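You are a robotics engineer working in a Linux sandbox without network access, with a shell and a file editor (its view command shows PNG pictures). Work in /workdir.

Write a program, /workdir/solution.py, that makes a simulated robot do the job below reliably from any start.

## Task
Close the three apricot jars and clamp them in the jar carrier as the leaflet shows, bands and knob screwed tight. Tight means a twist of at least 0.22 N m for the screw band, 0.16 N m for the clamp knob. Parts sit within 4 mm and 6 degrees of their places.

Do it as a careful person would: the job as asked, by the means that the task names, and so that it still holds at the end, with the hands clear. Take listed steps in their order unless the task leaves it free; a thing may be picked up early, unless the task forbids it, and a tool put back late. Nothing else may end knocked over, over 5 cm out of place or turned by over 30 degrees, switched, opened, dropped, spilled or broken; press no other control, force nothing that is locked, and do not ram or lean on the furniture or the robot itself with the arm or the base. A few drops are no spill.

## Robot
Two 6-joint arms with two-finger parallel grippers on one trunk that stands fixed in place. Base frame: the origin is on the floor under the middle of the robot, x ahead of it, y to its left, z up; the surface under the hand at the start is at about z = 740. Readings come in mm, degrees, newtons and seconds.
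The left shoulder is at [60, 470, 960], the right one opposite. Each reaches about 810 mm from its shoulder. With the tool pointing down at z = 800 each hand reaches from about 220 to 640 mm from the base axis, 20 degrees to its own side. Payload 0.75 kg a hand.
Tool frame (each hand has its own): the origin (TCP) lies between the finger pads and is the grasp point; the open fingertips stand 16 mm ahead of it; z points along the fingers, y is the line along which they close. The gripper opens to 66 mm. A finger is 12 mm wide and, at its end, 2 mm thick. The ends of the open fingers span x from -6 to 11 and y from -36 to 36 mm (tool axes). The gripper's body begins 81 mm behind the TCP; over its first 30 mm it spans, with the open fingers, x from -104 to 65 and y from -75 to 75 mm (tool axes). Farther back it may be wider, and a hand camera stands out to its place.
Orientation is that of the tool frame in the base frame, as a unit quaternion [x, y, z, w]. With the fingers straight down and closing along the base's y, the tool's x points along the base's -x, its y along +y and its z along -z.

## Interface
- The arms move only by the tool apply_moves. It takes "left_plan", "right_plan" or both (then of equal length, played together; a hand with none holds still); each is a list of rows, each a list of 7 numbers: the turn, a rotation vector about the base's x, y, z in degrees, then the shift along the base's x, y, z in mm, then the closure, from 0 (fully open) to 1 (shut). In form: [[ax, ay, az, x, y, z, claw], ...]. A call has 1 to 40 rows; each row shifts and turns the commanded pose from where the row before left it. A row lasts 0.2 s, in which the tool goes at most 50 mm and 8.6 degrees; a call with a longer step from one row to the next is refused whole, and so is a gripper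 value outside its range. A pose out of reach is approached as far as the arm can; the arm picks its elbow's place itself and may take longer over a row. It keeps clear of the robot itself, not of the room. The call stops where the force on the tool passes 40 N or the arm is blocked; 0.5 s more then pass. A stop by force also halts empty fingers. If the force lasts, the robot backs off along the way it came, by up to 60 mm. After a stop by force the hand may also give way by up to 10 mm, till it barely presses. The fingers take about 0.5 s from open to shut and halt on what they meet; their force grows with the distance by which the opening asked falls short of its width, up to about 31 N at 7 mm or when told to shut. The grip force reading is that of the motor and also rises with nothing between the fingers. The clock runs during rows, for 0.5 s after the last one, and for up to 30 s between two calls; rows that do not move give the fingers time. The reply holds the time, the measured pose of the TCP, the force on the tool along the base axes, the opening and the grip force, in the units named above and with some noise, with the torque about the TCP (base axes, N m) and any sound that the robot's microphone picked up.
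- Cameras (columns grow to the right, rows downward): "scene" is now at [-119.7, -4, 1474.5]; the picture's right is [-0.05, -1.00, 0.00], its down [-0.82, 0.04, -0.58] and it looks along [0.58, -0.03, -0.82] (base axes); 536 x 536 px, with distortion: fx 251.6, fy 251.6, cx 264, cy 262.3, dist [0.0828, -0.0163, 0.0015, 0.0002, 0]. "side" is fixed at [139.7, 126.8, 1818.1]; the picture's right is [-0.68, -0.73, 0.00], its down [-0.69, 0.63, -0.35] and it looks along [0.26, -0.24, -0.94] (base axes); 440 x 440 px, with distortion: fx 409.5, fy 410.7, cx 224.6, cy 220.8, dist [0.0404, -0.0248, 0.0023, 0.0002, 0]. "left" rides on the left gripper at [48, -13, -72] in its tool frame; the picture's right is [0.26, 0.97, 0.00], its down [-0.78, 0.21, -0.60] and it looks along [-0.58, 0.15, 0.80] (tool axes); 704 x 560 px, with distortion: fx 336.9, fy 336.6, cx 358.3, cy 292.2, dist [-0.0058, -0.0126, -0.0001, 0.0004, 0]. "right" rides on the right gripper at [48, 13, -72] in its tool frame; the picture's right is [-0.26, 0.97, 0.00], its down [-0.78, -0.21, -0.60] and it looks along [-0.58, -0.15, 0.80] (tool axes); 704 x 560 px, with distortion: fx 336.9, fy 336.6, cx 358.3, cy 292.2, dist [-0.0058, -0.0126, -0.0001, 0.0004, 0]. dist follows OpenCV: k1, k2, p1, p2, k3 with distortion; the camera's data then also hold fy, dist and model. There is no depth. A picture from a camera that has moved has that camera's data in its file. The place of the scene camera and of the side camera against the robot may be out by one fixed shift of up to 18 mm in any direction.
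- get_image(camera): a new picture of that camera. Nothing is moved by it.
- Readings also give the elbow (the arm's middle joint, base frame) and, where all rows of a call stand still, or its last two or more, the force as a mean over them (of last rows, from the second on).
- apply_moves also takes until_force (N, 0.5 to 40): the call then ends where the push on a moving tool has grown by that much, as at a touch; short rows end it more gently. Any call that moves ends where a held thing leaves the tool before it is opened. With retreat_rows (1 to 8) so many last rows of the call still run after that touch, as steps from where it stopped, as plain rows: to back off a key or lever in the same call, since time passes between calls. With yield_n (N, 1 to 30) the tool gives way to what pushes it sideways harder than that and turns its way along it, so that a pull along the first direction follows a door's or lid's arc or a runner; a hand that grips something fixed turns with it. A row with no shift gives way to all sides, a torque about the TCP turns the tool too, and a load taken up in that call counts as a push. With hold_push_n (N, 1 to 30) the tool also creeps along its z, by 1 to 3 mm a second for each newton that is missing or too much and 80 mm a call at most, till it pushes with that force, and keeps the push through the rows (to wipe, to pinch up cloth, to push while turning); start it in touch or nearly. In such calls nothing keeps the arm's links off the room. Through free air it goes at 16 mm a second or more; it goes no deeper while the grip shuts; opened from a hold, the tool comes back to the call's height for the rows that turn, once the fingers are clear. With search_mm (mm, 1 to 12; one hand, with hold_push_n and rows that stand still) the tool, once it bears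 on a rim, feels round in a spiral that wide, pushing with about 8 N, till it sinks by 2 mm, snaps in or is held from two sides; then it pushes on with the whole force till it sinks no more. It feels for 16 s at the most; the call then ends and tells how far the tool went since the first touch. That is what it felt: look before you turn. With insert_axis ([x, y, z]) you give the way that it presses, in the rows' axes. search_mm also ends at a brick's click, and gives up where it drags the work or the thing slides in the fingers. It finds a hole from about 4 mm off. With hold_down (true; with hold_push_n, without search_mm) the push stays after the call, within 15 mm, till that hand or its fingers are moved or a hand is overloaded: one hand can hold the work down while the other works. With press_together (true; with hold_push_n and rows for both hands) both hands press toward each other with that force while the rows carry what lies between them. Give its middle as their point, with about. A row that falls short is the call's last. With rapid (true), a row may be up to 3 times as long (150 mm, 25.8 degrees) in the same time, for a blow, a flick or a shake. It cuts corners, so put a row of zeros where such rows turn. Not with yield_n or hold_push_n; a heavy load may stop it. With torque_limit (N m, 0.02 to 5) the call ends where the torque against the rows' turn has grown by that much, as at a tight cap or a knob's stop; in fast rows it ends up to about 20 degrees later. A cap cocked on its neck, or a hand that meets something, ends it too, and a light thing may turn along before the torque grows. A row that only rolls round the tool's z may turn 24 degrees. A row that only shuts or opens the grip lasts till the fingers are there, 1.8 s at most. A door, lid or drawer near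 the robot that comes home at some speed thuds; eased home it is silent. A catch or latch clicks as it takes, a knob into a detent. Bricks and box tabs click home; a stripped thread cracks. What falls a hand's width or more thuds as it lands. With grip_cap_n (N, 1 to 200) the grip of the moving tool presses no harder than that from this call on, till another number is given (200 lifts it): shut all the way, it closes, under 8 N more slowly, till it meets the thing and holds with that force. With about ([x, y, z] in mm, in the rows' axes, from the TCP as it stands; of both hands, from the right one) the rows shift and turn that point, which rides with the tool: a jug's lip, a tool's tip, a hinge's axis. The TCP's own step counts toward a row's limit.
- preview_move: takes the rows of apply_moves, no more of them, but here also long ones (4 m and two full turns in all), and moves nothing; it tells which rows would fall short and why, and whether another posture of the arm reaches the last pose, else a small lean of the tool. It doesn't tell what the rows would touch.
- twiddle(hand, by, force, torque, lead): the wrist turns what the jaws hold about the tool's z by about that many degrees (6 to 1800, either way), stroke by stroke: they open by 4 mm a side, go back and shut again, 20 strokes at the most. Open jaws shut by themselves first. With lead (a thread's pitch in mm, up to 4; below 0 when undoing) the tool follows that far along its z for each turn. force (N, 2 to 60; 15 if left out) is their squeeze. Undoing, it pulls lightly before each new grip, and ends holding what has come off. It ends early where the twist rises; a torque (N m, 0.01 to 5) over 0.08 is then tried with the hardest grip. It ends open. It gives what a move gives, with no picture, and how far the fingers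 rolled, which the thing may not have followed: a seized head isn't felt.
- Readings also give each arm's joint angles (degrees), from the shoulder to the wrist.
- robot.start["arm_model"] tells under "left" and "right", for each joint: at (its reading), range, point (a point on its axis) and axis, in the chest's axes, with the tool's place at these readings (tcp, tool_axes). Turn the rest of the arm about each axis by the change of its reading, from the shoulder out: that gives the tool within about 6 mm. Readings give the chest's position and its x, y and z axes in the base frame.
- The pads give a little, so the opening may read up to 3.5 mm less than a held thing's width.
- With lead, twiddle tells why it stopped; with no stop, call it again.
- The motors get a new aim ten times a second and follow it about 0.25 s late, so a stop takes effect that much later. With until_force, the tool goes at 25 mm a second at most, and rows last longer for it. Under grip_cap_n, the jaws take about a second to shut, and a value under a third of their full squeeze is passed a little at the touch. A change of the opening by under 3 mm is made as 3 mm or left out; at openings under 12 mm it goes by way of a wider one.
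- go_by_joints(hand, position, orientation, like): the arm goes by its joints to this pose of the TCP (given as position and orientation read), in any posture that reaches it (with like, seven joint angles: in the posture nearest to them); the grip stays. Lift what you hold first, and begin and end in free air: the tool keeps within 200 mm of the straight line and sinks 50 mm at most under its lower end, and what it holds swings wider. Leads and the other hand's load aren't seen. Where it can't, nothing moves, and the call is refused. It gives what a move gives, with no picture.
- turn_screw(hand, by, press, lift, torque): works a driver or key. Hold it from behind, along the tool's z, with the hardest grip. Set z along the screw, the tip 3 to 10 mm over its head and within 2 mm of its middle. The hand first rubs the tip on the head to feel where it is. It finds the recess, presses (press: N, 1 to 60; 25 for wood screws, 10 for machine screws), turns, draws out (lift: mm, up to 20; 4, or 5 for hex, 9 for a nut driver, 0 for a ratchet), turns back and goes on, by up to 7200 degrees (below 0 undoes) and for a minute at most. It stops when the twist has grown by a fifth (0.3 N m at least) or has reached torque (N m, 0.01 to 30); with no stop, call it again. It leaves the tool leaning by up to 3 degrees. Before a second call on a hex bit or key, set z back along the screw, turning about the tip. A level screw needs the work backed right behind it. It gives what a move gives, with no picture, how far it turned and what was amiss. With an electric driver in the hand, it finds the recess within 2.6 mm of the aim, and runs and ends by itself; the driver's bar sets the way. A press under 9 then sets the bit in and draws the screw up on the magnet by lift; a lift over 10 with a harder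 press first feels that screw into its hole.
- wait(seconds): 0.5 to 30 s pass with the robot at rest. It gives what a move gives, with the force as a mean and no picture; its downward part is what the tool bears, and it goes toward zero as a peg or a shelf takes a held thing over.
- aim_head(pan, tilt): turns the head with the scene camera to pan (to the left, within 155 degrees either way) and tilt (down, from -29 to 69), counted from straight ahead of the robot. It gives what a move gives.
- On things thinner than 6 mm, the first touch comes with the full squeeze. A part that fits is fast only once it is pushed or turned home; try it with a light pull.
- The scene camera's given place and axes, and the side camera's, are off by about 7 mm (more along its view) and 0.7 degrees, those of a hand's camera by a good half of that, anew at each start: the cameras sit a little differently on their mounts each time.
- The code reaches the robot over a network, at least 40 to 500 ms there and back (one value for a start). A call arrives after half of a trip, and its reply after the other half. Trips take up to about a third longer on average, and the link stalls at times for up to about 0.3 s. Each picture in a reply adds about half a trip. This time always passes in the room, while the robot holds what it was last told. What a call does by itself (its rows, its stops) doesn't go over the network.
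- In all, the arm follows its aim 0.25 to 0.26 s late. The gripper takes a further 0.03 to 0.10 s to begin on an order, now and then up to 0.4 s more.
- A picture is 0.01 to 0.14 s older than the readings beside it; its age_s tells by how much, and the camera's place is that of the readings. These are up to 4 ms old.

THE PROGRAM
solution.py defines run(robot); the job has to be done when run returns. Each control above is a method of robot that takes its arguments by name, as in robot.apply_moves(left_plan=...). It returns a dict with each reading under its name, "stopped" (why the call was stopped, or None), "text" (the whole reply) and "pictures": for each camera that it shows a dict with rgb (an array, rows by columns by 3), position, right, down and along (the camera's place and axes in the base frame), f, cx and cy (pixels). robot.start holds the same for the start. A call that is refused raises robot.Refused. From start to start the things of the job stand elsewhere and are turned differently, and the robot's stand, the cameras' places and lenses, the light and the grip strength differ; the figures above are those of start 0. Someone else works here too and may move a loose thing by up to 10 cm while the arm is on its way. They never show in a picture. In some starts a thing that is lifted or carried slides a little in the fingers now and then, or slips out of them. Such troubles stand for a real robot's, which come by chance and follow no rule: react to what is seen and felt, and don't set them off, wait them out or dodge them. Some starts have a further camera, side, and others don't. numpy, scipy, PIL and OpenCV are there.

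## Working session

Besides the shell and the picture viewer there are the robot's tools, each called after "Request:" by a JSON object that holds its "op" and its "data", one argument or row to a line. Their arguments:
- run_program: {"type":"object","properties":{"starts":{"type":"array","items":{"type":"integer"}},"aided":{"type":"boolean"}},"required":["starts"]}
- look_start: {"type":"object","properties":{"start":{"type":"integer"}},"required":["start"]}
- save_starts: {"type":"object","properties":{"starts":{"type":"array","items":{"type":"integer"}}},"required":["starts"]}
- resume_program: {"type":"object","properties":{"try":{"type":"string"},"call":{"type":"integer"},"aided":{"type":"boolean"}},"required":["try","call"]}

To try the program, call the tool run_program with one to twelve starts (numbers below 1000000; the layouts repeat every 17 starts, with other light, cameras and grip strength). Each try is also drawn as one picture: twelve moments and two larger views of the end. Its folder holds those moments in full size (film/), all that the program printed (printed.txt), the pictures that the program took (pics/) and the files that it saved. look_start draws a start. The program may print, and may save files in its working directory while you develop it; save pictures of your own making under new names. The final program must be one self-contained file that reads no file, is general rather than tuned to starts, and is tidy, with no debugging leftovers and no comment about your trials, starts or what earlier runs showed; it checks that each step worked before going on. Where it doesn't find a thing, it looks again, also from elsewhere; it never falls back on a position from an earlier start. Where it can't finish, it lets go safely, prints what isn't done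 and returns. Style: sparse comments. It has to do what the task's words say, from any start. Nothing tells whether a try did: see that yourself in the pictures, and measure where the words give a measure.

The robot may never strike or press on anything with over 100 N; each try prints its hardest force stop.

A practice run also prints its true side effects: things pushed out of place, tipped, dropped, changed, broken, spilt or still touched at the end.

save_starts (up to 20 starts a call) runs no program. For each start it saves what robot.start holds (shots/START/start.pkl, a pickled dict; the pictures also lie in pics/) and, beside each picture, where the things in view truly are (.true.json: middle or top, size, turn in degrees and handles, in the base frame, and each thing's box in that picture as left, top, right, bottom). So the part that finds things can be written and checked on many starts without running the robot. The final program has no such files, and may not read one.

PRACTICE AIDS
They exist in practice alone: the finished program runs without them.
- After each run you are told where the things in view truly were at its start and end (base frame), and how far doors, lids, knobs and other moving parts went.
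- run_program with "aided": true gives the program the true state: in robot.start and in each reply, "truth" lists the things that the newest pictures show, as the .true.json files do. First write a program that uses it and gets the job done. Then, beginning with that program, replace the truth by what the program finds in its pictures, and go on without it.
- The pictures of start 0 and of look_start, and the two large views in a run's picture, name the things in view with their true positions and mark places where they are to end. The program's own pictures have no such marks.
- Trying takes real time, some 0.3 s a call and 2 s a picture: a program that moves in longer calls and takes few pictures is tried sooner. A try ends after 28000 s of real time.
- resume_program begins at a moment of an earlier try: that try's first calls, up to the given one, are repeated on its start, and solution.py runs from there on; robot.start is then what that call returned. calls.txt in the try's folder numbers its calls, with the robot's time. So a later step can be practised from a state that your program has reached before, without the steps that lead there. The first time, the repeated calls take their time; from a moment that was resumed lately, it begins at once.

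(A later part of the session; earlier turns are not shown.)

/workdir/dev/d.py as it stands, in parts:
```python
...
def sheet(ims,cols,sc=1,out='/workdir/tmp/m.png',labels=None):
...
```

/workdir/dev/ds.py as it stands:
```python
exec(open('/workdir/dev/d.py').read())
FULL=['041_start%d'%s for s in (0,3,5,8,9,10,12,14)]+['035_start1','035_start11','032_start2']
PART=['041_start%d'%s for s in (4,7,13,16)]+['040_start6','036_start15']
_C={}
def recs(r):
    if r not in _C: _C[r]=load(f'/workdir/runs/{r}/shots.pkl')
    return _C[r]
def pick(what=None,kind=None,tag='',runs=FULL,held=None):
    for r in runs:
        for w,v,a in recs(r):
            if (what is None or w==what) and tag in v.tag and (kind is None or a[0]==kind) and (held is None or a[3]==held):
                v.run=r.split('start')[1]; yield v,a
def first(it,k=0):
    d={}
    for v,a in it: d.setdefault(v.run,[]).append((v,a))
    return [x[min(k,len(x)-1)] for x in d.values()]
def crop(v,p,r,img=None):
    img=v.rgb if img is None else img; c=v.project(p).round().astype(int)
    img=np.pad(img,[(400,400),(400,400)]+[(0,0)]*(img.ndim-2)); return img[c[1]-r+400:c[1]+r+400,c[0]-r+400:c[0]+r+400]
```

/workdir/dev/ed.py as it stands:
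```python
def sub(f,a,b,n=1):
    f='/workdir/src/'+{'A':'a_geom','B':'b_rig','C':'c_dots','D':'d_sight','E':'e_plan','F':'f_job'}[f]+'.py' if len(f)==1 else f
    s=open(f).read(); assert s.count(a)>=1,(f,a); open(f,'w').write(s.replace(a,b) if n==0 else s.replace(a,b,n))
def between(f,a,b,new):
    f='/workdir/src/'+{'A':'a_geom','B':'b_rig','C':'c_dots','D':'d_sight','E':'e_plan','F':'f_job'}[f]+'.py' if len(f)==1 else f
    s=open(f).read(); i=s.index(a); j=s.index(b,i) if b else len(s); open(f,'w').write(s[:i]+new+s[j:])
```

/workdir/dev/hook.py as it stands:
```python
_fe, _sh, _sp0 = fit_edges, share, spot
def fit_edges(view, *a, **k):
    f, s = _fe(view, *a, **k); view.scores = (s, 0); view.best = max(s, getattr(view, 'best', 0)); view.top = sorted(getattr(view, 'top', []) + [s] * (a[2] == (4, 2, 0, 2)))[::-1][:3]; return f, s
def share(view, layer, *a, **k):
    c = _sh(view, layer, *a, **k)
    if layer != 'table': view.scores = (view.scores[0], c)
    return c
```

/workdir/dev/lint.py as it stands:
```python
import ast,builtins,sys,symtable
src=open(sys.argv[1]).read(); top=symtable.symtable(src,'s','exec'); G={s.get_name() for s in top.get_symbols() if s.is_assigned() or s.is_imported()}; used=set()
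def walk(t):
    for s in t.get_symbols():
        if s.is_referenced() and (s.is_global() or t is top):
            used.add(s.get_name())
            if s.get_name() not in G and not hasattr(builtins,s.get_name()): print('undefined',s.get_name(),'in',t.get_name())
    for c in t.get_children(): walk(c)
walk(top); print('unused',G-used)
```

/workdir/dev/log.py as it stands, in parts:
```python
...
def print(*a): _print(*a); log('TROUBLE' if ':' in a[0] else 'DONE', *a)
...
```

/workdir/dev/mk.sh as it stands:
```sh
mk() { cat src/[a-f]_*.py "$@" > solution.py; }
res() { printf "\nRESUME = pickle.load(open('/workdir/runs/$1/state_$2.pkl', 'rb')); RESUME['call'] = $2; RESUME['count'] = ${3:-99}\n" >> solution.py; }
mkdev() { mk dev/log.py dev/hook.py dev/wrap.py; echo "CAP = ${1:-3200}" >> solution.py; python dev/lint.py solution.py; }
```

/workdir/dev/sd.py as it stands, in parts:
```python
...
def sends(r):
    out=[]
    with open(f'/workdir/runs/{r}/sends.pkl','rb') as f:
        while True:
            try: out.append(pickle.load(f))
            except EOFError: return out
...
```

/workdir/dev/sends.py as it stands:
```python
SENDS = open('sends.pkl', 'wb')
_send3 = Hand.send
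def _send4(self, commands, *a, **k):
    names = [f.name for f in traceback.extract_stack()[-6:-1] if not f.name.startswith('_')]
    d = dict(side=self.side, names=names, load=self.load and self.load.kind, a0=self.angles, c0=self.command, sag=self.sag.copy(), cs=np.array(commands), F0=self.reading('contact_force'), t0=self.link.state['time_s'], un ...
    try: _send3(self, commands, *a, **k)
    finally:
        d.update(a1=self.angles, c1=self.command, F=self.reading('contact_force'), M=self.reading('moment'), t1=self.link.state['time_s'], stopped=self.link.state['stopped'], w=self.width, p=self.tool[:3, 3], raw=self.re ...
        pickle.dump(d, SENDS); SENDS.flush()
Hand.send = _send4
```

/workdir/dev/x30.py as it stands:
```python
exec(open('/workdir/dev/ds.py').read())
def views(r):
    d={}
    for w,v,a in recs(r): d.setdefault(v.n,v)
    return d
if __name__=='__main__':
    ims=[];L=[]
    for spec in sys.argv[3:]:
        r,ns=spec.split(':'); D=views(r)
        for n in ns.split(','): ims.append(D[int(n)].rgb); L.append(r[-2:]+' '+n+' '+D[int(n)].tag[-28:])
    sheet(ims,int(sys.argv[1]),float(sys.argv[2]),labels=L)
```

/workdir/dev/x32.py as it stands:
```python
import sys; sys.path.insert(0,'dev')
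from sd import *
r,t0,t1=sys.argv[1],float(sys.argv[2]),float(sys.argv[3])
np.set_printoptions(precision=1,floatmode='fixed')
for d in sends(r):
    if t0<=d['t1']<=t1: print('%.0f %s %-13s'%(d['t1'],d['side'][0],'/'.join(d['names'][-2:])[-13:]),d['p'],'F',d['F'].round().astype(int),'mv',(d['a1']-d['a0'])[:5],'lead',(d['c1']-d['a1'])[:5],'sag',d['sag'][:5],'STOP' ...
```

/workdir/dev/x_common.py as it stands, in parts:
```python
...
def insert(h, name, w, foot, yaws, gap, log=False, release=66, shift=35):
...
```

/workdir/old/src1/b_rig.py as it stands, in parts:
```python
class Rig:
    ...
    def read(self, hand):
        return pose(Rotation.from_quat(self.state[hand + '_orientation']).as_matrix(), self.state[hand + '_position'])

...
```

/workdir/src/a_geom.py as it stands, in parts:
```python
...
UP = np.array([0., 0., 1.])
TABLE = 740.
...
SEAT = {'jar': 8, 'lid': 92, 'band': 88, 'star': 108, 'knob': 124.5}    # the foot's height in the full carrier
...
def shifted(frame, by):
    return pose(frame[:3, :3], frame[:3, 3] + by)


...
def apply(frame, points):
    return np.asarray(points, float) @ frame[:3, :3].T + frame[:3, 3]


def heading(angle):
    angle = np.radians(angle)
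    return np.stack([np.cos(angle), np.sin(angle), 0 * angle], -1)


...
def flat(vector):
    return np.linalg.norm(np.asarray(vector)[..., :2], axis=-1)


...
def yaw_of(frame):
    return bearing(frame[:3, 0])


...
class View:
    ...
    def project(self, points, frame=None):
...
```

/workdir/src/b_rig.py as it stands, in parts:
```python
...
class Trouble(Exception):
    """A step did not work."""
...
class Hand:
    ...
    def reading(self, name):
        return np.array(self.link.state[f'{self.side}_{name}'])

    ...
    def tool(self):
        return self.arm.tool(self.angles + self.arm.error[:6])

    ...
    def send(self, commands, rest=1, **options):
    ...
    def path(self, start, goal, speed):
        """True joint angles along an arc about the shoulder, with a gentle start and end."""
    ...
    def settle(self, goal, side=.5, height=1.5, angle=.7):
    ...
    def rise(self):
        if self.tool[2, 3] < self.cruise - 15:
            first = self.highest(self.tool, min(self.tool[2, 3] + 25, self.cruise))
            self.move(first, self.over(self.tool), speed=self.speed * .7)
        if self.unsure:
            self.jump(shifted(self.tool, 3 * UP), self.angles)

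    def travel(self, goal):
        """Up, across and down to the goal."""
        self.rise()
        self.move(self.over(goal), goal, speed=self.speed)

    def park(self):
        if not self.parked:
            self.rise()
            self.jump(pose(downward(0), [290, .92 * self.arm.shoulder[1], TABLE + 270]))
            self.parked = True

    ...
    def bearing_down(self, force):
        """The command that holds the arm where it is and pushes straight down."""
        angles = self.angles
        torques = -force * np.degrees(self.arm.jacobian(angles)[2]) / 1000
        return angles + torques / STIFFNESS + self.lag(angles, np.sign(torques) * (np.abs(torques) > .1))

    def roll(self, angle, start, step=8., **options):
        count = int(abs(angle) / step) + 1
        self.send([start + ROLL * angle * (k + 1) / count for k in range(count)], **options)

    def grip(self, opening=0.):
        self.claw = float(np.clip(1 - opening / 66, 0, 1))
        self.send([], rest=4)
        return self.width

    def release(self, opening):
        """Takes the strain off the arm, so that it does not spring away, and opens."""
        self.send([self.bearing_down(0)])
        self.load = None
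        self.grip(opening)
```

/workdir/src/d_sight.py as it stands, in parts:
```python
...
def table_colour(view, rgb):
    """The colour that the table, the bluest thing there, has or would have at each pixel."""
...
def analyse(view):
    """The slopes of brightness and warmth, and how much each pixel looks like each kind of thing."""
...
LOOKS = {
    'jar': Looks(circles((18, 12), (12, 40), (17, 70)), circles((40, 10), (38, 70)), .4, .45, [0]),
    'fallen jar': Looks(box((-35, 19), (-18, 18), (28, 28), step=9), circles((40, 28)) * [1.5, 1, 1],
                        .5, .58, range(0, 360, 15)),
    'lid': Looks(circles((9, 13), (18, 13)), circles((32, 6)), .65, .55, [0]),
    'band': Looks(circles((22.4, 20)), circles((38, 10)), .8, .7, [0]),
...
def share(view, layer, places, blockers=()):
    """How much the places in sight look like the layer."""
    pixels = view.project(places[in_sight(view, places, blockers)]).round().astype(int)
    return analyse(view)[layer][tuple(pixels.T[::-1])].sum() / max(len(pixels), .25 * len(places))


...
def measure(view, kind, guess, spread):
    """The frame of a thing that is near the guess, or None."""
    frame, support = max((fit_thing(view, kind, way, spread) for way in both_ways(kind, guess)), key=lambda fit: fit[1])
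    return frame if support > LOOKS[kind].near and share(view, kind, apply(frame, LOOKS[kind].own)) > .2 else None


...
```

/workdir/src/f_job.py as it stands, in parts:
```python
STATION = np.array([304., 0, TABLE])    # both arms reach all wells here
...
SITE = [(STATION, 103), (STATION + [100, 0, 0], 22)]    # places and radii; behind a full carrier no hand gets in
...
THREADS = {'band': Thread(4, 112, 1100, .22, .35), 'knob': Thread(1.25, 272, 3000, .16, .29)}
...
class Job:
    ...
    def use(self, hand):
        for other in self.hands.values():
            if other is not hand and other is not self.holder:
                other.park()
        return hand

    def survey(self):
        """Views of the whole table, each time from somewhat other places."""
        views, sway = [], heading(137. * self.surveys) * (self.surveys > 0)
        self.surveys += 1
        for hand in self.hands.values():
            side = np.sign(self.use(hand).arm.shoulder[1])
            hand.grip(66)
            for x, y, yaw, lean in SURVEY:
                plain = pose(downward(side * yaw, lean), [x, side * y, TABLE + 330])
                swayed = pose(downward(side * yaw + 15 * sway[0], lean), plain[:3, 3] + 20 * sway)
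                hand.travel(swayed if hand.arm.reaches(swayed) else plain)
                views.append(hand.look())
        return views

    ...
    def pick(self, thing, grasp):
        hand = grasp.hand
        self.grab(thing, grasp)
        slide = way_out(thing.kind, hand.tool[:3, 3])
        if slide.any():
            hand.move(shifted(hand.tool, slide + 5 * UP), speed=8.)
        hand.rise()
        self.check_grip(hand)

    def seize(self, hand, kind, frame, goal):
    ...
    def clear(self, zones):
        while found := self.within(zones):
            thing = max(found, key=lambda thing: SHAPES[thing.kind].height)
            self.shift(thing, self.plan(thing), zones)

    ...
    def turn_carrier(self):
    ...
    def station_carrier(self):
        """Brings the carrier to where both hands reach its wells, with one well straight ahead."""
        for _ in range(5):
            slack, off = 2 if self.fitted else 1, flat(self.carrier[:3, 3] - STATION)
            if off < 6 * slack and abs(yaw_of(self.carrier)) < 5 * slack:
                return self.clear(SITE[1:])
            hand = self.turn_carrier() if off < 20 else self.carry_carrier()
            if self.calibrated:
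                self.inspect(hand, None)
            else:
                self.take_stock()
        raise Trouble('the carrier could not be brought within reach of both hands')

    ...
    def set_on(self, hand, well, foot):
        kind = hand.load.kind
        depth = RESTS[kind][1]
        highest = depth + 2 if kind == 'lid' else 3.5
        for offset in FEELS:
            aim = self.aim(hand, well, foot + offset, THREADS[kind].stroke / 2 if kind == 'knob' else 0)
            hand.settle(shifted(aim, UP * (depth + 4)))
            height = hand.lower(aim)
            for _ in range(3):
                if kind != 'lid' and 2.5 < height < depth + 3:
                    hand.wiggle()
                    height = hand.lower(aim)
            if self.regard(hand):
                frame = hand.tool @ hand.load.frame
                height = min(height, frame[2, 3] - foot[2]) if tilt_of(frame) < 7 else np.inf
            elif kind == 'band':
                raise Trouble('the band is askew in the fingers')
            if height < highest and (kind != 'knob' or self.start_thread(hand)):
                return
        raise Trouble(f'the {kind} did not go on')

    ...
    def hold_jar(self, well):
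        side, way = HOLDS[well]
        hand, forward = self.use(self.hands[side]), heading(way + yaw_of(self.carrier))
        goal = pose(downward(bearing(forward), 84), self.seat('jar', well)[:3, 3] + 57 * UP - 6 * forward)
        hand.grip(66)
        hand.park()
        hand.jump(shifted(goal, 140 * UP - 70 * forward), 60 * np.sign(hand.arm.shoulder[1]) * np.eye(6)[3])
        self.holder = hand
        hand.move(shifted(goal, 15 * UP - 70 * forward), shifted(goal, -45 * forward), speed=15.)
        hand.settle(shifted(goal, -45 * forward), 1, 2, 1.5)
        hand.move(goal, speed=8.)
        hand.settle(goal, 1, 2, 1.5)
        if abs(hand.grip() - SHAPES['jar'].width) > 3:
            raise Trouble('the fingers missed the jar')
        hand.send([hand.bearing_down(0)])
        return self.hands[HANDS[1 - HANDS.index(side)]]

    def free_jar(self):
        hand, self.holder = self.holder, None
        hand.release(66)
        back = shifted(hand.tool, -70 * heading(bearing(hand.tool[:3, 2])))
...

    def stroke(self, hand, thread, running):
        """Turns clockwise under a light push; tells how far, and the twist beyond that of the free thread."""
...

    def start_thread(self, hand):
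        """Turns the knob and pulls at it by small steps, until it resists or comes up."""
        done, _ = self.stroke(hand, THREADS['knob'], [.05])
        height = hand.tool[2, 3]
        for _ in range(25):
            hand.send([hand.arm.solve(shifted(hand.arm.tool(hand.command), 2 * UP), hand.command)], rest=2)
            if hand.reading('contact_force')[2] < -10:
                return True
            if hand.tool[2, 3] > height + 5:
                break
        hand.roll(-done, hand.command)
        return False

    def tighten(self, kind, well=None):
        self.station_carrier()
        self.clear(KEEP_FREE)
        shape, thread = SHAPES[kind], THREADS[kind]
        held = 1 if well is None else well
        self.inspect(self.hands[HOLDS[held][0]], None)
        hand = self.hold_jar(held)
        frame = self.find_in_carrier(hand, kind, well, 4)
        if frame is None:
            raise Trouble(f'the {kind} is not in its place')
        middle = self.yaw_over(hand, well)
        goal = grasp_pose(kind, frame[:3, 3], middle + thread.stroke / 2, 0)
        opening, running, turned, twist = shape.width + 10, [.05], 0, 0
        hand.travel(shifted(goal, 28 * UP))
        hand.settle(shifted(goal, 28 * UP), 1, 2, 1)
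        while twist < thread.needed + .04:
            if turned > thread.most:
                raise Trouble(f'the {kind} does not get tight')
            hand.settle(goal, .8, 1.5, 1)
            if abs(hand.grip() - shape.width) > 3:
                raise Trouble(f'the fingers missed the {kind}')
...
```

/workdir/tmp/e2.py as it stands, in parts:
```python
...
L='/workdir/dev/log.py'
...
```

```bash
cd /workdir; python dev/x32.py 056_start81 1868 1903; echo; python dev/x32.py 056_start87 1392 1418; echo;  python dev/x32.py 056_start89 1780 1808; python dev/x32.py 056_start81 125 140
```

```text
1869 r stroke/roll   [299.8  -4.9 889.8] F [-3 -7  0] mv [ 0.0  0.0 -0.0  0.0 -0.0] lead [ 0.0 -1.4 -0.2 -0.0  0.0] sag [ 0.0 -0.1  0.2 -0.0  0.1] 
1870 r stroke/roll   [299.8  -4.9 889.8] F [-1 -3  0] mv [ 0.1  0.1 -0.1 -0.3  0.1] lead [-0.1 -1.5 -0.1  0.3 -0.1] sag [ 0.0 -0.1  0.2 -0.0  0.1] 
1871 r stroke/roll   [299.8  -4.9 889.8] F [-3 -5 -1] mv [-0.0 -0.0  0.0  0.0 -0.0] lead [-0.1 -1.4 -0.1  0.2 -0.0] sag [ 0.0 -0.1  0.2 -0.0  0.1] 
1872 r stroke/roll   [299.8  -4.9 889.7] F [ 4  8  3] mv [-0.0 -0.0  0.0  0.0 -0.0] lead [-0.1 -1.4 -0.1  0.2 -0.0] sag [ 0.0 -0.1  0.2 -0.0  0.1] 
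1873 r stroke/roll   [299.8  -4.9 889.7] F [ 5  8  4] mv [-0.0 -0.0  0.0  0.0 -0.0] lead [-0.1 -1.4 -0.2  0.2  0.0] sag [ 0.0 -0.1  0.2 -0.0  0.1] 
1874 r stroke/roll   [299.7  -5.0 889.8] F [-4 -7  1] mv [ 0.0 -0.0  0.0 -0.1  0.0] lead [-0.1 -1.4 -0.2  0.2 -0.0] sag [ 0.0 -0.1  0.2 -0.0  0.1] 
1876 r stroke/roll   [299.7  -5.0 889.8] F [-4 -8  0] mv [ 0.0  0.0 -0.0 -0.0  0.0] lead [-0.1 -1.4 -0.1  0.3 -0.0] sag [ 0.0 -0.1  0.2 -0.0  0.1] 
1876 r ghten/release [299.7  -5.0 889.8] F [ 0  1  0] mv [ 0.1  0.0 -0.0 -0.2  0.0] lead [-0.1 -1.4 -0.2  0.2  0.1] sag [ 0.0 -0.1  0.2 -0.0  0.1] 
1878 r release/grip  [298.9  -6.1 889.9] F [-4 -8 -2] mv [ 0.0 -0.0  0.0 -0.0  0.3] lead [-0.1 -1.4 -0.2  0.2 -0.3] sag [ 0.0 -0.1  0.2 -0.0  0.1] 
1884 r tighten/roll  [299.8  -6.7 891.1] F [-1 -3 -1] mv [ 0.2  1.7 -3.3 -0.8  3.8] lead [-0.2 -3.1  3.0  0.8 -3.7] sag [ 0.0 -0.1  0.2 -0.0  0.1] 
1886 r settle/nudge  [298.4  -5.5 888.1] F [ 9 17 -1] mv [-0.0  0.0  0.5  0.6 -0.8] lead [-0.4 -4.8  4.0  0.8 -4.4] sag [ 0.0 -0.1  0.2 -0.0  0.1] 
1888 r settle/nudge  [298.4  -5.5 888.9] F [ 9 18 -2] mv [-0.0 -0.3  0.3  0.0 -0.3] lead [-0.4 -4.7  3.9  0.9 -4.2] sag [-0.1 -0.3  0.4  0.1 -0.1] 
1889 r settle/nudge  [298.2  -5.5 890.4] F [  8  18   0] mv [-0.0 -0.2  0.0  0.1  0.1] lead [-0.5 -4.7  4.0  1.0 -4.5] sag [-0.1 -0.5  0.6  0.3 -0.3] 
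1891 r settle/nudge  [297.7  -5.9 890.4] F [  9  17   0] mv [-0.0 -0.3  0.5  0.1 -0.4] lead [-0.5 -4.6  3.7  1.0 -4.3] sag [-0.2 -0.7  0.8  0.4 -0.5] 
1892 r settle/nudge  [297.8  -6.1 891.7] F [ 8 19 -1] mv [-0.1 -0.3  0.3  0.3 -0.2] lead [-0.5 -4.5  3.6  0.8 -4.3] sag [-0.2 -0.9  1.0  0.5 -0.7] 
1894 r settle/nudge  [298.3  -6.1 892.6] F [ 9 19 -1] mv [-0.1 -0.1 -0.0  0.0 -0.0] lead [-0.4 -4.6  3.8  0.8 -4.4] sag [-0.3 -1.1  1.2  0.6 -0.9] 
1895 r settle/nudge  [298.7  -5.9 892.6] F [ 6 13 -2] mv [-0.0 -0.3  0.4 -0.0 -0.6] lead [-0.4 -4.5  3.4  0.9 -4.0] sag [-0.3 -1.2  1.2  0.6 -1.1] 
1897 r settle/nudge  [298.7  -5.0 895.3] F [  7  15   0] mv [ 0.0 -0.1 -0.4  0.0  0.3] lead [-0.3 -4.4  3.8  0.9 -4.5] sag [-0.3 -1.2  1.2  0.6 -1.2] 
1898 r settle/nudge  [298.7  -4.9 895.6] F [  8  15   1] mv [-0.0 -0.0 -0.0  0.0  0.0] lead [-0.4 -4.4  3.8  0.8 -4.5] sag [-0.3 -1.2  1.2  0.6 -1.2] 
1900 r settle/nudge  [299.5  -6.0 894.2] F [  9  17   0] mv [-0.0 -0.0  0.3 -0.3 -0.2] lead [-0.4 -4.4  3.5  1.0 -4.3] sag [-0.3 -1.2  1.2  0.6 -1.2] 
1902 r settle/nudge  [299.5  -5.3 896.6] F [  8  14   0] mv [-0.0 -0.0 -0.4  0.2  0.3] lead [-0.3 -4.3  3.9  1.0 -4.6] sag [-0.3 -1.2  1.2  0.6 -1.2] 
1902 r et_go/release [299.9  -5.6 904.4] F [ -7 -15  -2] mv [-0.0  0.1 -1.7 -0.1  2.2] lead [-0.3 -2.6  2.4  0.8 -3.4] sag [-0.3 -1.2  1.2  0.7 -1.2] 

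1393 l stroke/roll   [285.7 -42.1 847.8] F [ 2 -4  0] mv [ 0.2  0.0  0.0 -0.1 -0.1] lead [-0.2 -1.8  0.3  0.2 -0.6] sag [-0.0 -0.4  0.7  0.1 -0.6] 
1394 l stroke/roll   [286.0 -42.0 847.7] F [-4 11 -2] mv [-0.0  0.0 -0.0  0.1  0.0] lead [-0.2 -1.8  0.3  0.1 -0.6] sag [-0.0 -0.4  0.7  0.1 -0.6] 
1396 l stroke/roll   [286.3 -41.9 848.1] F [-4 13 -4] mv [ 0.0  0.0 -0.1 -0.0  0.1] lead [-0.2 -1.8  0.4  0.1 -0.7] sag [-0.0 -0.4  0.7  0.1 -0.6] 
1397 l stroke/roll   [287.3 -41.7 847.9] F [  5 -10   2] mv [ 0.1  0.0  0.0 -0.1 -0.1] lead [-0.3 -1.8  0.4  0.2 -0.6] sag [-0.0 -0.4  0.7  0.1 -0.6] 
1398 l stroke/roll   [287.5 -41.8 847.9] F [-4 13 -4] mv [ 0.0 -0.0  0.0 -0.0 -0.0] lead [-0.4 -1.8  0.4  0.2 -0.5] sag [-0.0 -0.4  0.7  0.1 -0.6] 
1399 l ghten/release [287.5 -41.8 847.9] F [  6 -12   4] mv [ 0.0  0.0  0.0  0.0  0.0] lead [-0.0 -1.8  0.3  0.1 -0.6] sag [-0.0 -0.4  0.7  0.1 -0.6] 
1401 l release/grip  [286.1 -42.5 847.4] F [  4 -11   1] mv [-0.2 -0.0  0.1 -0.0 -0.2] lead [ 0.1 -1.8  0.2  0.1 -0.4] sag [-0.0 -0.4  0.7  0.1 -0.6] 
1404 l tighten/roll  [283.2 -42.8 850.8] F [-5 18  0] mv [-0.7  0.9 -2.3  1.3  2.7] lead [ 0.7 -2.7  2.6 -1.2 -3.3] sag [-0.0 -0.4  0.7  0.1 -0.6] 
1406 l settle/nudge  [278.0 -44.6 846.0] F [  8 -22  -2] mv [-0.5  0.0  0.9 -0.1 -1.0] lead [ 1.0 -4.4  3.3 -1.5 -3.4] sag [-0.0 -0.4  0.7  0.1 -0.6] 
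1407 l settle/nudge  [277.2 -45.1 847.3] F [  8 -21  -2] mv [-0.0 -0.1 -0.2 -0.2  0.2] lead [ 1.2 -4.5  3.6 -1.5 -3.8] sag [ 0.2 -0.6  0.9 -0.1 -0.8] 
1409 l settle/nudge  [278.8 -44.3 847.4] F [  8 -21  -2] mv [ 0.2 -0.2  0.4 -0.2 -0.4] lead [ 1.1 -4.5  3.4 -1.6 -3.6] sag [ 0.4 -0.8  1.1 -0.3 -1.0] 
1411 l settle/nudge  [279.1 -45.9 850.6] F [  9 -21  -1] mv [ 0.1 -0.1 -0.5 -0.4  0.2] lead [ 1.2 -4.6  3.9 -1.4 -4.0] sag [ 0.5 -1.0  1.2 -0.5 -1.2] 
1412 l settle/nudge  [280.9 -45.1 850.7] F [ 10 -23  -1] mv [ 0.3 -0.1  0.2 -0.2 -0.2] lead [ 1.0 -4.7  3.7 -1.3 -3.8] sag [ 0.7 -1.2  1.2 -0.7 -1.2] 
1414 l settle/nudge  [281.2 -45.4 851.4] F [ 10 -21  -2] mv [ 0.0 -0.1  0.0  0.0 -0.1] lead [ 1.1 -4.6  3.6 -1.5 -3.7] sag [ 0.7 -1.2  1.2 -0.8 -1.2] 
1416 l settle/nudge  [281.0 -45.4 851.2] F [  9 -22  -2] mv [ 0.0 -0.2  0.3 -0.1 -0.3] lead [ 1.2 -4.4  3.3 -1.5 -3.4] sag [ 0.8 -1.2  1.2 -0.9 -1.2] 
1417 l settle/nudge  [281.5 -47.1 856.2] F [  6 -15  -1] mv [ 0.1 -0.0 -0.9 -0.2  0.7] lead [ 1.2 -4.4  4.2 -1.4 -4.1] sag [ 0.9 -1.2  1.2 -1.0 -1.2] 

1781 r stroke/roll   [299.6  -0.6 894.0] F [ 5  8  2] mv [ 0.0 -0.0  0.0 -0.1 -0.0] lead [-0.2 -1.3 -0.4  0.2 -0.1] sag [-0.1  0.0  0.0 -0.0  0.1] 
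1782 r ghten/release [299.5  -0.6 894.0] F [ 0  1  1] mv [ 0.1 -0.0  0.0 -0.2 -0.0] lead [-0.2 -1.2 -0.5  0.1  0.1] sag [-0.1  0.0  0.0 -0.0  0.1] 
1783 r release/grip  [299.3  -0.8 894.2] F [-4 -8 -2] mv [ 0.0  0.0 -0.1 -0.0  0.2] lead [-0.2 -1.2 -0.4  0.2 -0.1] sag [-0.1  0.0  0.0 -0.0  0.1] 
1790 r tighten/roll  [300.7  -0.8 897.6] F [-1 -2  1] mv [ 0.2  1.7 -3.7 -0.8  4.1] lead [-0.3 -3.0  3.3  0.8 -4.0] sag [-0.1  0.0  0.0 -0.0  0.1] 
1792 r settle/nudge  [299.0  -1.5 893.7] F [  8  16   0] mv [ 0.1  0.1  0.6  0.1 -0.4] lead [-0.4 -4.5  3.8  1.0 -4.3] sag [-0.1  0.0  0.0 -0.0  0.1] 
1794 r settle/nudge  [298.7  -1.0 895.2] F [  8  17   1] mv [ 0.0 -0.0 -0.2  0.1  0.2] lead [-0.4 -4.6  4.2  1.1 -4.7] sag [-0.1 -0.2  0.2  0.2 -0.1] 
1795 r settle/nudge  [297.0  -1.7 893.7] F [ 9 19 -1] mv [ 0.0 -0.5  1.3  0.3 -1.0] lead [-0.5 -4.2  3.1  1.0 -3.9] sag [-0.2 -0.4  0.4  0.4 -0.3] 
1797 r settle/nudge  [297.0  -1.1 896.1] F [  8  16   0] mv [-0.0 -0.1 -0.4  0.1  0.3] lead [-0.5 -4.3  3.6  0.9 -4.4] sag [-0.2 -0.6  0.6  0.5 -0.5] 
1798 r settle/nudge  [297.8  -0.5 897.6] F [  7  16   0] mv [-0.1 -0.0 -0.3  0.2  0.1] lead [-0.4 -4.5  4.1  0.8 -4.7] sag [-0.3 -0.8  0.8  0.5 -0.7] 
1800 r settle/nudge  [297.7  -1.0 896.0] F [  9  18   0] mv [ 0.0 -0.3  0.8 -0.1 -0.8] lead [-0.5 -4.5  3.5  0.9 -4.1] sag [-0.3 -1.0  1.0  0.6 -0.9] 
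1802 r settle/nudge  [ 298.1    0.3  899.5] F [  7  15   0] mv [-0.0 -0.0 -0.6  0.1  0.4] lead [-0.4 -4.6  4.2  0.8 -4.7] sag [-0.3 -1.2  1.2  0.6 -1.1] 
1803 r settle/nudge  [297.4  -0.8 897.2] F [10 19 -1] mv [-0.0 -0.1  0.6  0.1 -0.4] lead [-0.4 -4.5  3.6  0.8 -4.3] sag [-0.3 -1.2  1.2  0.6 -1.2] 
1805 r settle/nudge  [298.8  -1.5 897.3] F [  9  18   0] mv [ 0.0 -0.0  0.1 -0.5 -0.1] lead [-0.4 -4.5  3.5  0.9 -4.2] sag [-0.3 -1.2  1.2  0.6 -1.2] 
1807 r settle/nudge  [ 298.4    0.1  900.8] F [  7  14   1] mv [-0.0 -0.0 -0.7  0.3  0.5] lead [-0.5 -4.4  4.2  1.1 -4.7] sag [-0.3 -1.2  1.2  0.7 -1.2] 
1808 r et_go/release [297.9  -0.2 908.9] F [ -8 -15  -2] mv [-0.0  0.1 -1.7  0.1  2.2] lead [-0.3 -2.6  2.4  0.7 -3.4] sag [-0.3 -1.2  1.2  0.8 -1.2] 
126 l lower/nudge   [ 301.7    7.0  858.7] F [-4  7  0] mv [ 0.1  0.5  0.1  3.2 -0.1] lead [ 0.2 -0.8 -0.8 -2.3 -1.0] sag [ 0.1 -0.6 -0.3  0.5 -0.4] 
128 l lower/nudge   [ 303.0    4.8  858.9] F [-3  4  1] mv [ 0.2  0.4 -0.2  1.2 -1.0] lead [ 0.2 -0.7 -0.6 -0.5 -0.7] sag [ 0.1 -0.6 -0.3  0.5 -0.4] 
129 l lower/nudge   [ 304.0    4.0  859.3] F [-2  0  3] mv [ 0.2  0.1  0.0  0.7 -0.8] lead [ 0.2 -0.5  0.1 -0.3 -1.0] sag [ 0.1 -0.6 -0.3  0.5 -0.4] 
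130 l leave/release [ 304.5    4.1  858.7] F [ 0  2 -6] mv [ 0.1  0.1 -0.1  1.0  0.2] lead [ 0.0 -1.6 -0.6 -0.5 -0.6] sag [ 0.1 -0.6 -0.3  0.5 -0.4] 
132 l release/grip  [ 304.8    2.8  860.2] F [ 1  2 -3] mv [-0.0 -0.0 -0.2  0.3 -0.1] lead [ 0.1 -1.6 -0.4 -0.8 -0.5] sag [ 0.1 -0.6 -0.3  0.5 -0.4] 
137 l rise/move     [ 303.9    1.9  934.4] F [-1 -2 -8] mv [  0.1  -9.1  -3.4 130.3  -2.5] lead [ 0.0 -1.8 -0.7  1.6  0.5] sag [ 0.1 -0.6 -0.3  0.5 -0.4] 
139 l survey/grip   [ 305.3    1.9  935.7] F [ 2 -4 -6] mv [-0.0 -0.1 -0.1  2.4  0.3] lead [ 0.1 -1.7 -0.7 -0.8  0.2] sag [ 0.1 -0.4 -0.1  0.9  0.0] 
140 l et_go/release [ 305.2    2.2  935.5] F [-1  0 -5] mv [ 0.0 -0.0 -0.0  0.5 -0.1] lead [ 0.1 -1.3 -0.5  0.4  0.2] sag [ 0.1 -0.4 -0.1  0.9  0.0] 
```

```bash
cd /workdir; cat > dev/x33.py <<'E'
import sys; sys.path.insert(0,'dev')
from sd import *
import os
np.set_printoptions(precision=1,floatmode='fixed')
for r in sorted(glob.glob('/workdir/runs/05[56]_*')):
    r=os.path.basename(r); S=sends(r); last={}; stops={}
    for d in S:
        s=d['side']
        if s in last and np.abs(last[s]-d['c0']).max()>1e-6: stops[s]=[]
        last[s]=d['c1']
        if d['stopped']: stops.setdefault(s,[]).append((d['t1'],d['stopped'][:0],d['a1'][5]-d['a0'][5]))
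        if d['names'][-2:]==['tighten','roll'] and stops.get(s):
            mv=d['a1']-d['a0']; L=d['cs'][0]-d['a0']
            print(r[:3],r[9:],s[0],'%.0f'%d['t1'],'stops',[int(d['t1']-x[0]) for x in stops[s]],'roll %.0f'%mv[5],'mv',mv[:5],'pitch %.1f'%(mv[1]+mv[2]+mv[4]),'lead',L[:5])
E
python dev/x33.py; grep -h -m3 -o "stopped.*" runs/056_start81/out.txt | head
```

```text
055 71 r 1884 stops [19] roll -203 mv [-0.0 -0.3  2.1  0.1 -2.6] pitch -0.7 lead [ 0.0 -1.5 -0.1 -0.0 -0.5]
055 73 r 1954 stops [18] roll -49 mv [ 0.1 -0.0  0.2 -0.4 -0.5] pitch -0.3 lead [-0.1 -1.5 -0.4  0.2 -0.3]
055 73 r 1977 stops [40] roll -271 mv [ 0.1 -0.2  0.3 -0.4 -0.3] pitch -0.2 lead [-0.1 -1.4 -0.4  0.3 -0.3]
055 73 r 2006 stops [70, 18] roll -78 mv [ 0.1 -0.1  0.8 -0.6 -1.3] pitch -0.6 lead [-0.2 -1.6 -0.6  0.4 -0.1]
055 73 r 2041 stops [104, 53, 18] roll -77 mv [-0.0 -0.0  1.1  0.1 -1.5] pitch -0.4 lead [-0.3 -1.3 -1.0  0.7  0.7]
055 73 r 2085 stops [149, 98, 63] roll -271 mv [ 0.2  0.5  0.3 -0.1 -0.9] pitch -0.1 lead [-0.2 -1.0 -1.7  0.6  1.2]
055 73 r 2131 stops [194, 143, 108] roll -271 mv [ 0.0  0.4  0.2  0.1 -0.8] pitch -0.2 lead [-0.2 -0.9 -1.7  0.5  1.2]
055 78 r 2220 stops [22] roll -259 mv [ 0.0 -0.0  0.8 -0.0 -1.0] pitch -0.2 lead [ 0.0 -1.4 -0.2 -0.1  0.0]
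055 78 r 2250 stops [52] roll -271 mv [ 0.0 -0.1  0.5 -0.0 -0.3] pitch 0.2 lead [ 0.1 -1.4 -0.2 -0.1  0.2]
055 79 r 2230 stops [21] roll -230 mv [ 0.0 -0.0  0.1 -0.1 -0.3] pitch -0.2 lead [-0.0 -1.3 -0.2 -0.0  0.1]
055 79 r 2258 stops [48] roll -271 mv [ 0.0 -0.0  0.0 -0.2  0.2] pitch 0.2 lead [ 0.0 -1.3 -0.2 -0.0  0.1]
055 79 r 2278 stops [69] roll -271 mv [-0.0 -0.0 -0.0 -0.1  0.3] pitch 0.3 lead [ 0.0 -1.3 -0.2 -0.0  0.1]
055 79 r 2300 stops [90, 16] roll -30 mv [-0.0 -0.0  0.0  0.1  0.1] pitch 0.1 lead [ 0.0 -1.3 -0.2 -0.1  0.1]
056 81 r 1884 stops [19] roll -226 mv [ 0.2  1.7 -3.3 -0.8  3.8] pitch 2.2 lead [ 0.0 -1.4 -0.3 -0.0  0.1]
056 87 l 1404 stops [17] roll -104 mv [-0.7  0.9 -2.3  1.3  2.7] pitch 1.3 lead [-0.0 -1.8  0.3  0.1 -0.6]
056 89 r 1790 stops [20] roll -230 mv [ 0.2  1.7 -3.7 -0.8  4.1] pitch 2.1 lead [-0.1 -1.2 -0.4 -0.0  0.1]
stopped in row 6 (left hand): the held thing left the tool; the commanded pose is now the 
stopped in row 6 (left hand): the held thing left the tool
stopped in row 6 (left hand): the held thing left the tool; the commanded pose is now the 
```

```bash
cd /workdir; cp old/src_055/b_rig.py src/b_rig.py; cat > dev/x34.py <<'E'
exec(open('/workdir/dev/ds.py').read())
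import os
runs=[os.path.basename(r) for r in sorted(glob.glob('/workdir/runs/0[45][0-9]_*')) if os.path.exists(r+'/out.txt') and os.path.basename(r)>'049']
import re
R={}
for r in runs:
    for l in open(f'/workdir/runs/{r}/out.txt'):
        m=re.match(r'\d+ #(\d+) (m|NONE) (\w+|fallen jar) (\S+) .*\[([^\]]*)\]',l)
        if m and ('inspect' in m[4] or 'grab' in m[4]):
            try: s,c=map(float,m[5].split())
            except ValueError: continue
            R.setdefault((m[3],m[4].split('/')[-1]),[]).append((c,s,m[2],r[:3]+'_'+r[9:],int(m[1])))
for k,v in sorted(R.items()):
    v.sort(); print(k,len(v),[(int(c),int(s),t[0],r,n) for c,s,t,r,n in v if c<45][:22])
E
python dev/x34.py; cat > tmp/t.py <<'E'
exec(open('/workdir/dev/x30.py').read().split("if __name__")[0])
D=views('056_start88'); ims=[]
for n in (191,194):
    v=D[n]; rgb=cv2.GaussianBlur(v.rgb.astype(np.float32),(0,0),.9)+4; T=table_colour(v,rgb); A=analyse(v)
    ims+=[v.rgb,T,A['band']*255]
    a=[a for w,x,a in recs('056_start88') if x.n==n and w=='measure'][0]
    p=v.project(apply(a[1],LOOKS['band'].own)).round().astype(int)
    print(rgb[p[:,1],p[:,0]][::3].round(), T[p[0,1],p[0,0]])
sheet(ims,3,.6)
E
python tmp/t.py
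```

```text
('band', 'grab') 243 []
('band', 'inspect') 524 [(0, 42, 'N', '056_84', 139), (0, 51, 'N', '056_80', 124), (6, 90, 'N', '056_88', 226), (9, 92, 'N', '056_88', 258), (9, 88, 'N', '056_88', 194), (10, 91, 'N', '056_88', 210), (11, 94, 'N', '056_88', 242), (12, 93, 'N', '056_88', 274), (21, 96, 'm', '049_41', 158), (22, 86, 'm', '056_88', 172), (29, 90, 'm', '049_41', 157), (30, 91, 'm', '056_90', 148), (31, 98, 'm', '049_44', 155), (33, 84, 'm', '055_78', 203), (35, 97, 'm', '055_78', 204), (36, 96, 'm', '049_44', 154), (38, 100, 'm', '049_38', 173), (41, 98, 'm', '055_68', 184), (42, 99, 'm', '056_88', 192), (43, 89, 'm', '049_33', 179), (43, 93, 'm', '056_81', 163), (43, 100, 'm', '056_81', 164)]
('jar', 'grab') 242 [(0, 5, 'N', '056_91', 83), (0, 5, 'N', '049_33', 51), (0, 8, 'N', '049_40', 35), (0, 8, 'N', '056_89', 92), (0, 12, 'N', '050_53', 64), (0, 14, 'N', '051_4410', 78), (0, 16, 'N', '049_36', 51), (0, 17, 'N', '051_6631', 72)]
('jar', 'inspect') 178 []
('knob', 'grab') 90 [(0, 1, 'N', '056_88', 34), (0, 10, 'N', '051_1064', 199)]
('knob', 'inspect') 167 []
('lid', 'grab') 239 [(0, 0, 'N', '055_70', 114), (0, 9, 'N', '055_71', 137), (0, 13, 'N', '056_85', 105)]
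('lid', 'inspect') 359 [(35, 91, 'm', '056_80', 139), (37, 93, 'm', '056_80', 162)]
('star', 'grab') 92 [(43, 97, 'm', '051_4410', 190)]
('star', 'inspect') 59 []
[[258. 231. 179.]
 [256. 232. 188.]
 [254. 218. 144.]
 [254. 230. 183.]
 [257. 224. 160.]
 [254. 212. 123.]] [116.1 140.3 141.6]
[[258. 236. 184.]
 [258. 234. 174.]
 [258. 241. 197.]
 [259. 246. 209.]
 [258. 241. 197.]
 [258. 244. 203.]] [116.9 139.6 136.9]
```

View /workdir/tmp/m.png

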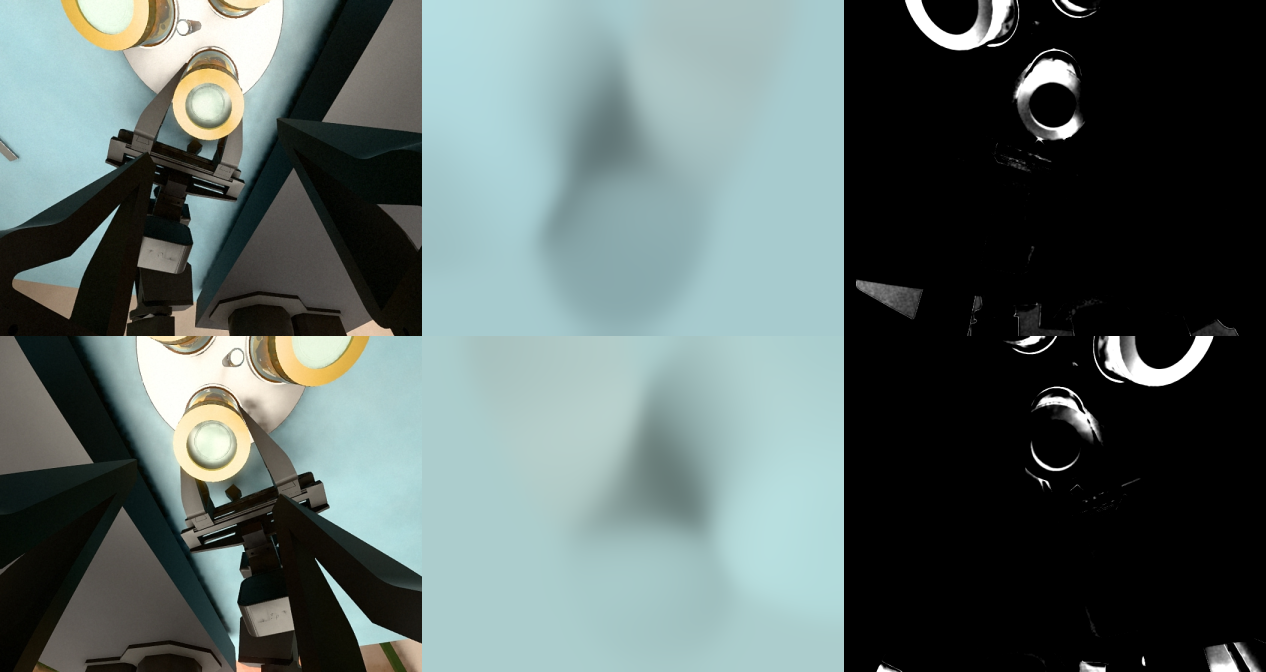

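```bash
cd /workdir; cat > tmp/t.py <<'E'
import sys; sys.path.insert(0,'dev')
from sd import *
import os
A={}
for r in sorted(glob.glob('/workdir/runs/05[56]_*')):
    r=os.path.basename(r); S=sends(r); x=[]
    for d in S:
        if d['names'][-3:]==['put_on','rise','move']: x.append(d['F'][2])
        if d['names'][-2:]==['rise','move'] and d['load']: A.setdefault(d['load'],[]).append(d['F'][2])
    print(r[9:],np.round([min(x),np.median(x),max(x)]).astype(int),end=' ')
print({k:np.round(np.quantile(v,[0,.5,1]),1) for k,v in A.items()})
E
python tmp/t.py; ls runs/054_start52; head -30 runs/054_start52/printed.txt | cut -c1-200; grep -n "def run" -A28 runs/054_start52/solution.py | tail -32 | cut -c1-170
```

```text
68 [-7 -6 -4] 69 [-6 -6 -3] 70 [-7 -5 -3] 71 [-6 -5 -2] 72 [-7 -5 -4] 73 [-7 -5 -3] 74 [-6 -5 -3] 75 [-7 -6 -1] 76 [-7 -6 -5] 77 [-7 -6 -4] 78 [-6 -6 -2] 79 [-7 -6 -4] 80 [-6 -6 -5] 81 [-6 -5 -3] 82 [-7 -5 -2] 83 [-7 -6 -1] 84 [-7 -5 -3] 85 [-7 -6 -5] 86 [-7 -6 -4] 87 [-7 -6 -3] 88 [-7 -5 -3] 89 [-8 -6 -3] 90 [-6 -5 -3] 91 [-6 -5 -3] {'carrier': array([-14.5, -12.3, -10.5]), 'jar': array([-9.9, -8.5,  0.8]), 'lid': array([-8. , -6.5, -3.8]), 'band': array([-7.5, -6.2, -0.9]), 'star': array([-8.6, -7.5,  0.5]), 'knob': array([-7.5, -6.3, -2.3]), 'fallen jar': array([-9.4, -9. , -8.7])}
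calls.txt
film
film.png
pics
printed.txt
solution.py
start [302.3, -0.4, 898.6] [-6.8, 14.9, -18.0] [-0.27, -0.1, 0.03] 34.1 [61.6, 38.2, 0.0, 63.5, 3.0, 77.4, -137.3] None
[ 3.557e+02 -9.000e-01  9.686e+02]
up 2 [302.4, -0.6, 898.8] [-7.1, 12.1, -17.8] [-0.28, -0.09, 0.01] 34.1 [61.6, 38.2, 0.0, 63.5, 3.0, 77.4, -137.3] None
up 4 [302.4, -0.3, 899.7] [-6.9, 11.3, -18.7] [-0.27, -0.08, 0.01] 34.1 [61.6, 38.2, 0.0, 63.3, 3.0, 77.7, -137.3] None
up 6 [302.6, -0.2, 900.6] [-6.6, 12.1, -18.7] [-0.29, -0.05, 0.03] 34.1 [61.6, 38.2, 0.0, 63.1, 3.0, 77.9, -137.2] None
up 8 [302.5, -0.1, 900.8] [-2.6, 5.8, -19.2] [-0.32, -0.12, 0.02] 34.1 [61.6, 38.2, 0.0, 63.1, 3.0, 78.1, -137.2] None
up 10 [302.0, 0.7, 901.1] [-4.8, 7.1, -19.5] [-0.3, -0.08, 0.01] 34.1 [61.6, 38.2, 0.0, 63.0, 3.0, 78.4, -137.2] None
up 12 [301.8, 0.1, 902.8] [-2.3, 4.8, -18.6] [-0.26, -0.08, 0.0] 34.1 [61.6, 38.2, 0.0, 62.7, 3.0, 78.7, -137.2] None
up 14 [301.8, 0.7, 904.1] [-4.3, 7.2, -20.5] [-0.28, -0.1, 0.03] 34.1 [61.6, 38.2, 0.0, 62.5, 3.0, 79.1, -137.2] None
up 16 [302.3, 0.3, 906.6] [-4.1, 8.1, -20.4] [-0.31, -0.06, -0.01] 34.1 [61.6, 38.2, 0.0, 62.0, 3.0, 79.6, -137.2] None
down 13 [302.5, -0.1, 906.9] [-2.4, 3.7, -16.0] [0.13, 0.18, -0.01] 34.1 [61.6, 38.2, 0.0, 62.0, 3.0, 79.5, -137.2] None
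down 10 [303.0, -1.9, 907.0] [1.9, -4.5, -14.0] [0.19, 0.19, 0.0] 34.1 [61.6, 38.2, 0.0, 62.0, 3.0, 79.0, -137.2] None
down 7 [303.3, -2.3, 905.3] [4.9, -9.5, -12.1] [0.19, 0.17, -0.01] 34.1 [61.6, 38.2, 0.0, 62.2, 3.0, 78.5, -137.2] None
down 4 [303.5, -2.6, 904.1] [3.8, -7.8, -12.5] [0.17, 0.17, 0.03] 34.1 [61.6, 38.2, 0.0, 62.5, 3.0, 78.0, -137.2] None
down 1 [303.3, -1.9, 900.9] [3.6, -6.9, -11.7] [0.19, 0.15, 0.0] 34.1 [61.6, 38.2, 0.0, 63.1, 3.0, 77.4, -137.2] None
down -2 [303.4, -2.3, 898.6] [3.3, -6.7, -11.5] [0.22, 0.14, -0.03] 34.1 [61.6, 38.2, 0.0, 63.5, 3.0, 76.8, -137.2] None
down -5 [303.7, -2.3, 897.4] [3.1, -4.7, -10.2] [0.2, 0.21, 0.0] 34.1 [61.6, 38.2, 0.0, 63.8, 3.0, 76.4, -137.2] None
down -8 [304.6, -3.3, 896.7] [7.6, -13.2, -3.7] [0.66, 0.18, 0.03] 34.1 [61.6, 38.2, 0.0, 63.9, 3.0, 75.9, -137.3] None
1:def run(robot):
2-    def show(n, r): print(n, r['left_position'], r['left_contact_force'], r['left_moment'], r['left_gripper_width'], r['left_joint angles'], r.get('stopped'))
3-    show('start', robot.start)
4-    print(robot.get_image(camera='left')['pictures']['left']['position'])
5-    for k in range(8):
6-        show('up %d' % (2 * k + 2), robot.apply_moves(left_plan=[[0, 0, 0, 0, 0, 2, 1], [0, 0, 0, 0, 0, 0, 1], [0, 0, 0, 0, 0, 0, 1]]))
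7-    robot.get_image(camera='left')
8-    for k in range(8):
9-        show('down %d' % (13 - 3 * k), robot.apply_moves(left_plan=[[0, 0, 0, 0, 0, -3, 1], [0, 0, 0, 0, 0, 0, 1], [0, 0, 0, 0, 0, 0, 1]]))
10-    robot.get_image(camera='left')
```

```bash
cd /workdir; python - <<'E'
import sys; sys.path.insert(0,'dev')
from ed import *
sub('D',"""    return frame if support > LOOKS[kind].near and share(view, kind, apply(frame, LOOKS[kind].own)) > .2 else None
""","""    coloured = kind == 'band' or share(view, kind, apply(frame, LOOKS[kind].own)) > .2    # a band may glare white
    return frame if coloured and support > LOOKS[kind].near else None
""")
sub('F',"""            side = np.sign(self.use(hand).arm.shoulder[1])
            hand.grip(66)
""","""            side = np.sign(hand.arm.shoulder[1])
            self.use(hand).park()
            hand.grip(66)
""")
between('F',"        for _ in range(5):\n            slack","            hand = self.turn_carrier()","""        covered = ('star', None) in self.fitted    # then the post cannot be gripped
        for _ in range(5):
            slack, off = 4 if covered else 2 if self.fitted else 1, flat(self.carrier[:3, 3] - STATION)
            if off < 6 * slack and abs(yaw_of(self.carrier)) < 5 * slack:
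                return self.clear(SITE[1:])
            if covered:
                break
""")
sub('F',"THREADS[kind].stroke / 2 if kind == 'knob' else 0)","THREADS[kind].stroke / 2 if kind in THREADS else 0)")
sub('F',"(kind != 'knob' or self.start_thread(hand))","(kind not in THREADS or self.start_thread(hand, kind))")
sub('F',"heading(way + yaw_of(self.carrier))","heading(way + yaw_of(self.carrier) * (well == 0))")
between('F',"    def start_thread","    def tighten",'''    def start_thread(self, hand, kind):
        """Screws the load on a little; the knob is then pulled at until it resists or comes up."""
        done, _ = self.stroke(hand, THREADS[kind], [.05])
        if kind == 'band':
            return True
        height = hand.tool[2, 3]
        for pull in np.arange(1, 20, 1.5):
            hand.send([hand.bearing_down(-pull)], rest=2)
            if hand.reading('contact_force')[2] < -10:
                return True
            if hand.tool[2, 3] > height + 5:
                break
        hand.roll(-done, hand.command)
        return False

''')
between('F',"        opening, running, turned, twist = shape","        hand.rise()\n        hand.park()\n        self.free_jar()","""        opening, running, turned, done, twist = shape.width + 10, [.05], 0, 0, 0
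        while twist < thread.needed + .04:
            if turned > thread.most:
                raise Trouble(f'the {kind} does not get tight')
            if done and not hand.unsure:
                hand.roll(-done, hand.bearing_down(0))
            else:
                hand.travel(shifted(goal, 28 * UP))
                hand.settle(shifted(goal, 28 * UP), 1, 2, 1)
            hand.settle(goal, .8, 1.5, 1)
            if abs(hand.grip() - shape.width) > 3:
                raise Trouble(f'the fingers missed the {kind}')
            done, twist = self.stroke(hand, thread, running)
            hand.release(opening)
            turned += done
            goal[2, 3] = max(goal[2, 3] - thread.pitch * done / 360, TABLE + SEAT[kind] + shape.grip)
""")
E
diff -r old/src_055 src | grep -v "^<" | head -90
```

```text
diff -r old/src_055/d_sight.py src/d_sight.py
300c300,301
---
>     coloured = kind == 'band' or share(view, kind, apply(frame, LOOKS[kind].own)) > .2    # a band may glare white
>     return frame if coloured and support > LOOKS[kind].near else None
diff -r old/src_055/f_job.py src/f_job.py
45c45,46
---
>             side = np.sign(hand.arm.shoulder[1])
>             self.use(hand).park()
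286a288
>         covered = ('star', None) in self.fitted    # then the post cannot be gripped
288c290
---
>             slack, off = 4 if covered else 2 if self.fitted else 1, flat(self.carrier[:3, 3] - STATION)
290a293,294
>             if covered:
>                 break
333c337
---
>             aim = self.aim(hand, well, foot + offset, THREADS[kind].stroke / 2 if kind in THREADS else 0)
345c349
---
>             if height < highest and (kind not in THREADS or self.start_thread(hand, kind)):
391c395
---
>         hand, forward = self.use(self.hands[side]), heading(way + yaw_of(self.carrier) * (well == 0))
431,433c435,439
---
>     def start_thread(self, hand, kind):
>         """Screws the load on a little; the knob is then pulled at until it resists or comes up."""
>         done, _ = self.stroke(hand, THREADS[kind], [.05])
>         if kind == 'band':
>             return True
435,436c441,442
---
>         for pull in np.arange(1, 20, 1.5):
>             hand.send([hand.bearing_down(-pull)], rest=2)
456,458c462
---
>         opening, running, turned, done, twist = shape.width + 10, [.05], 0, 0, 0
461a466,470
>             if done and not hand.unsure:
>                 hand.roll(-done, hand.bearing_down(0))
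>             else:
>                 hand.travel(shifted(goal, 28 * UP))
>                 hand.settle(shifted(goal, 28 * UP), 1, 2, 1)
468,470c477
---
>             goal[2, 3] = max(goal[2, 3] - thread.pitch * done / 360, TABLE + SEAT[kind] + shape.grip)
```

```bash
cd /workdir; . dev/mk.sh; mk; python dev/lint.py solution.py; mk dev/log.py dev/hook.py dev/wrap.py dev/sends.py; echo "CAP = 3600" >> solution.py
```

```text
unused {'_', 'run'}
```

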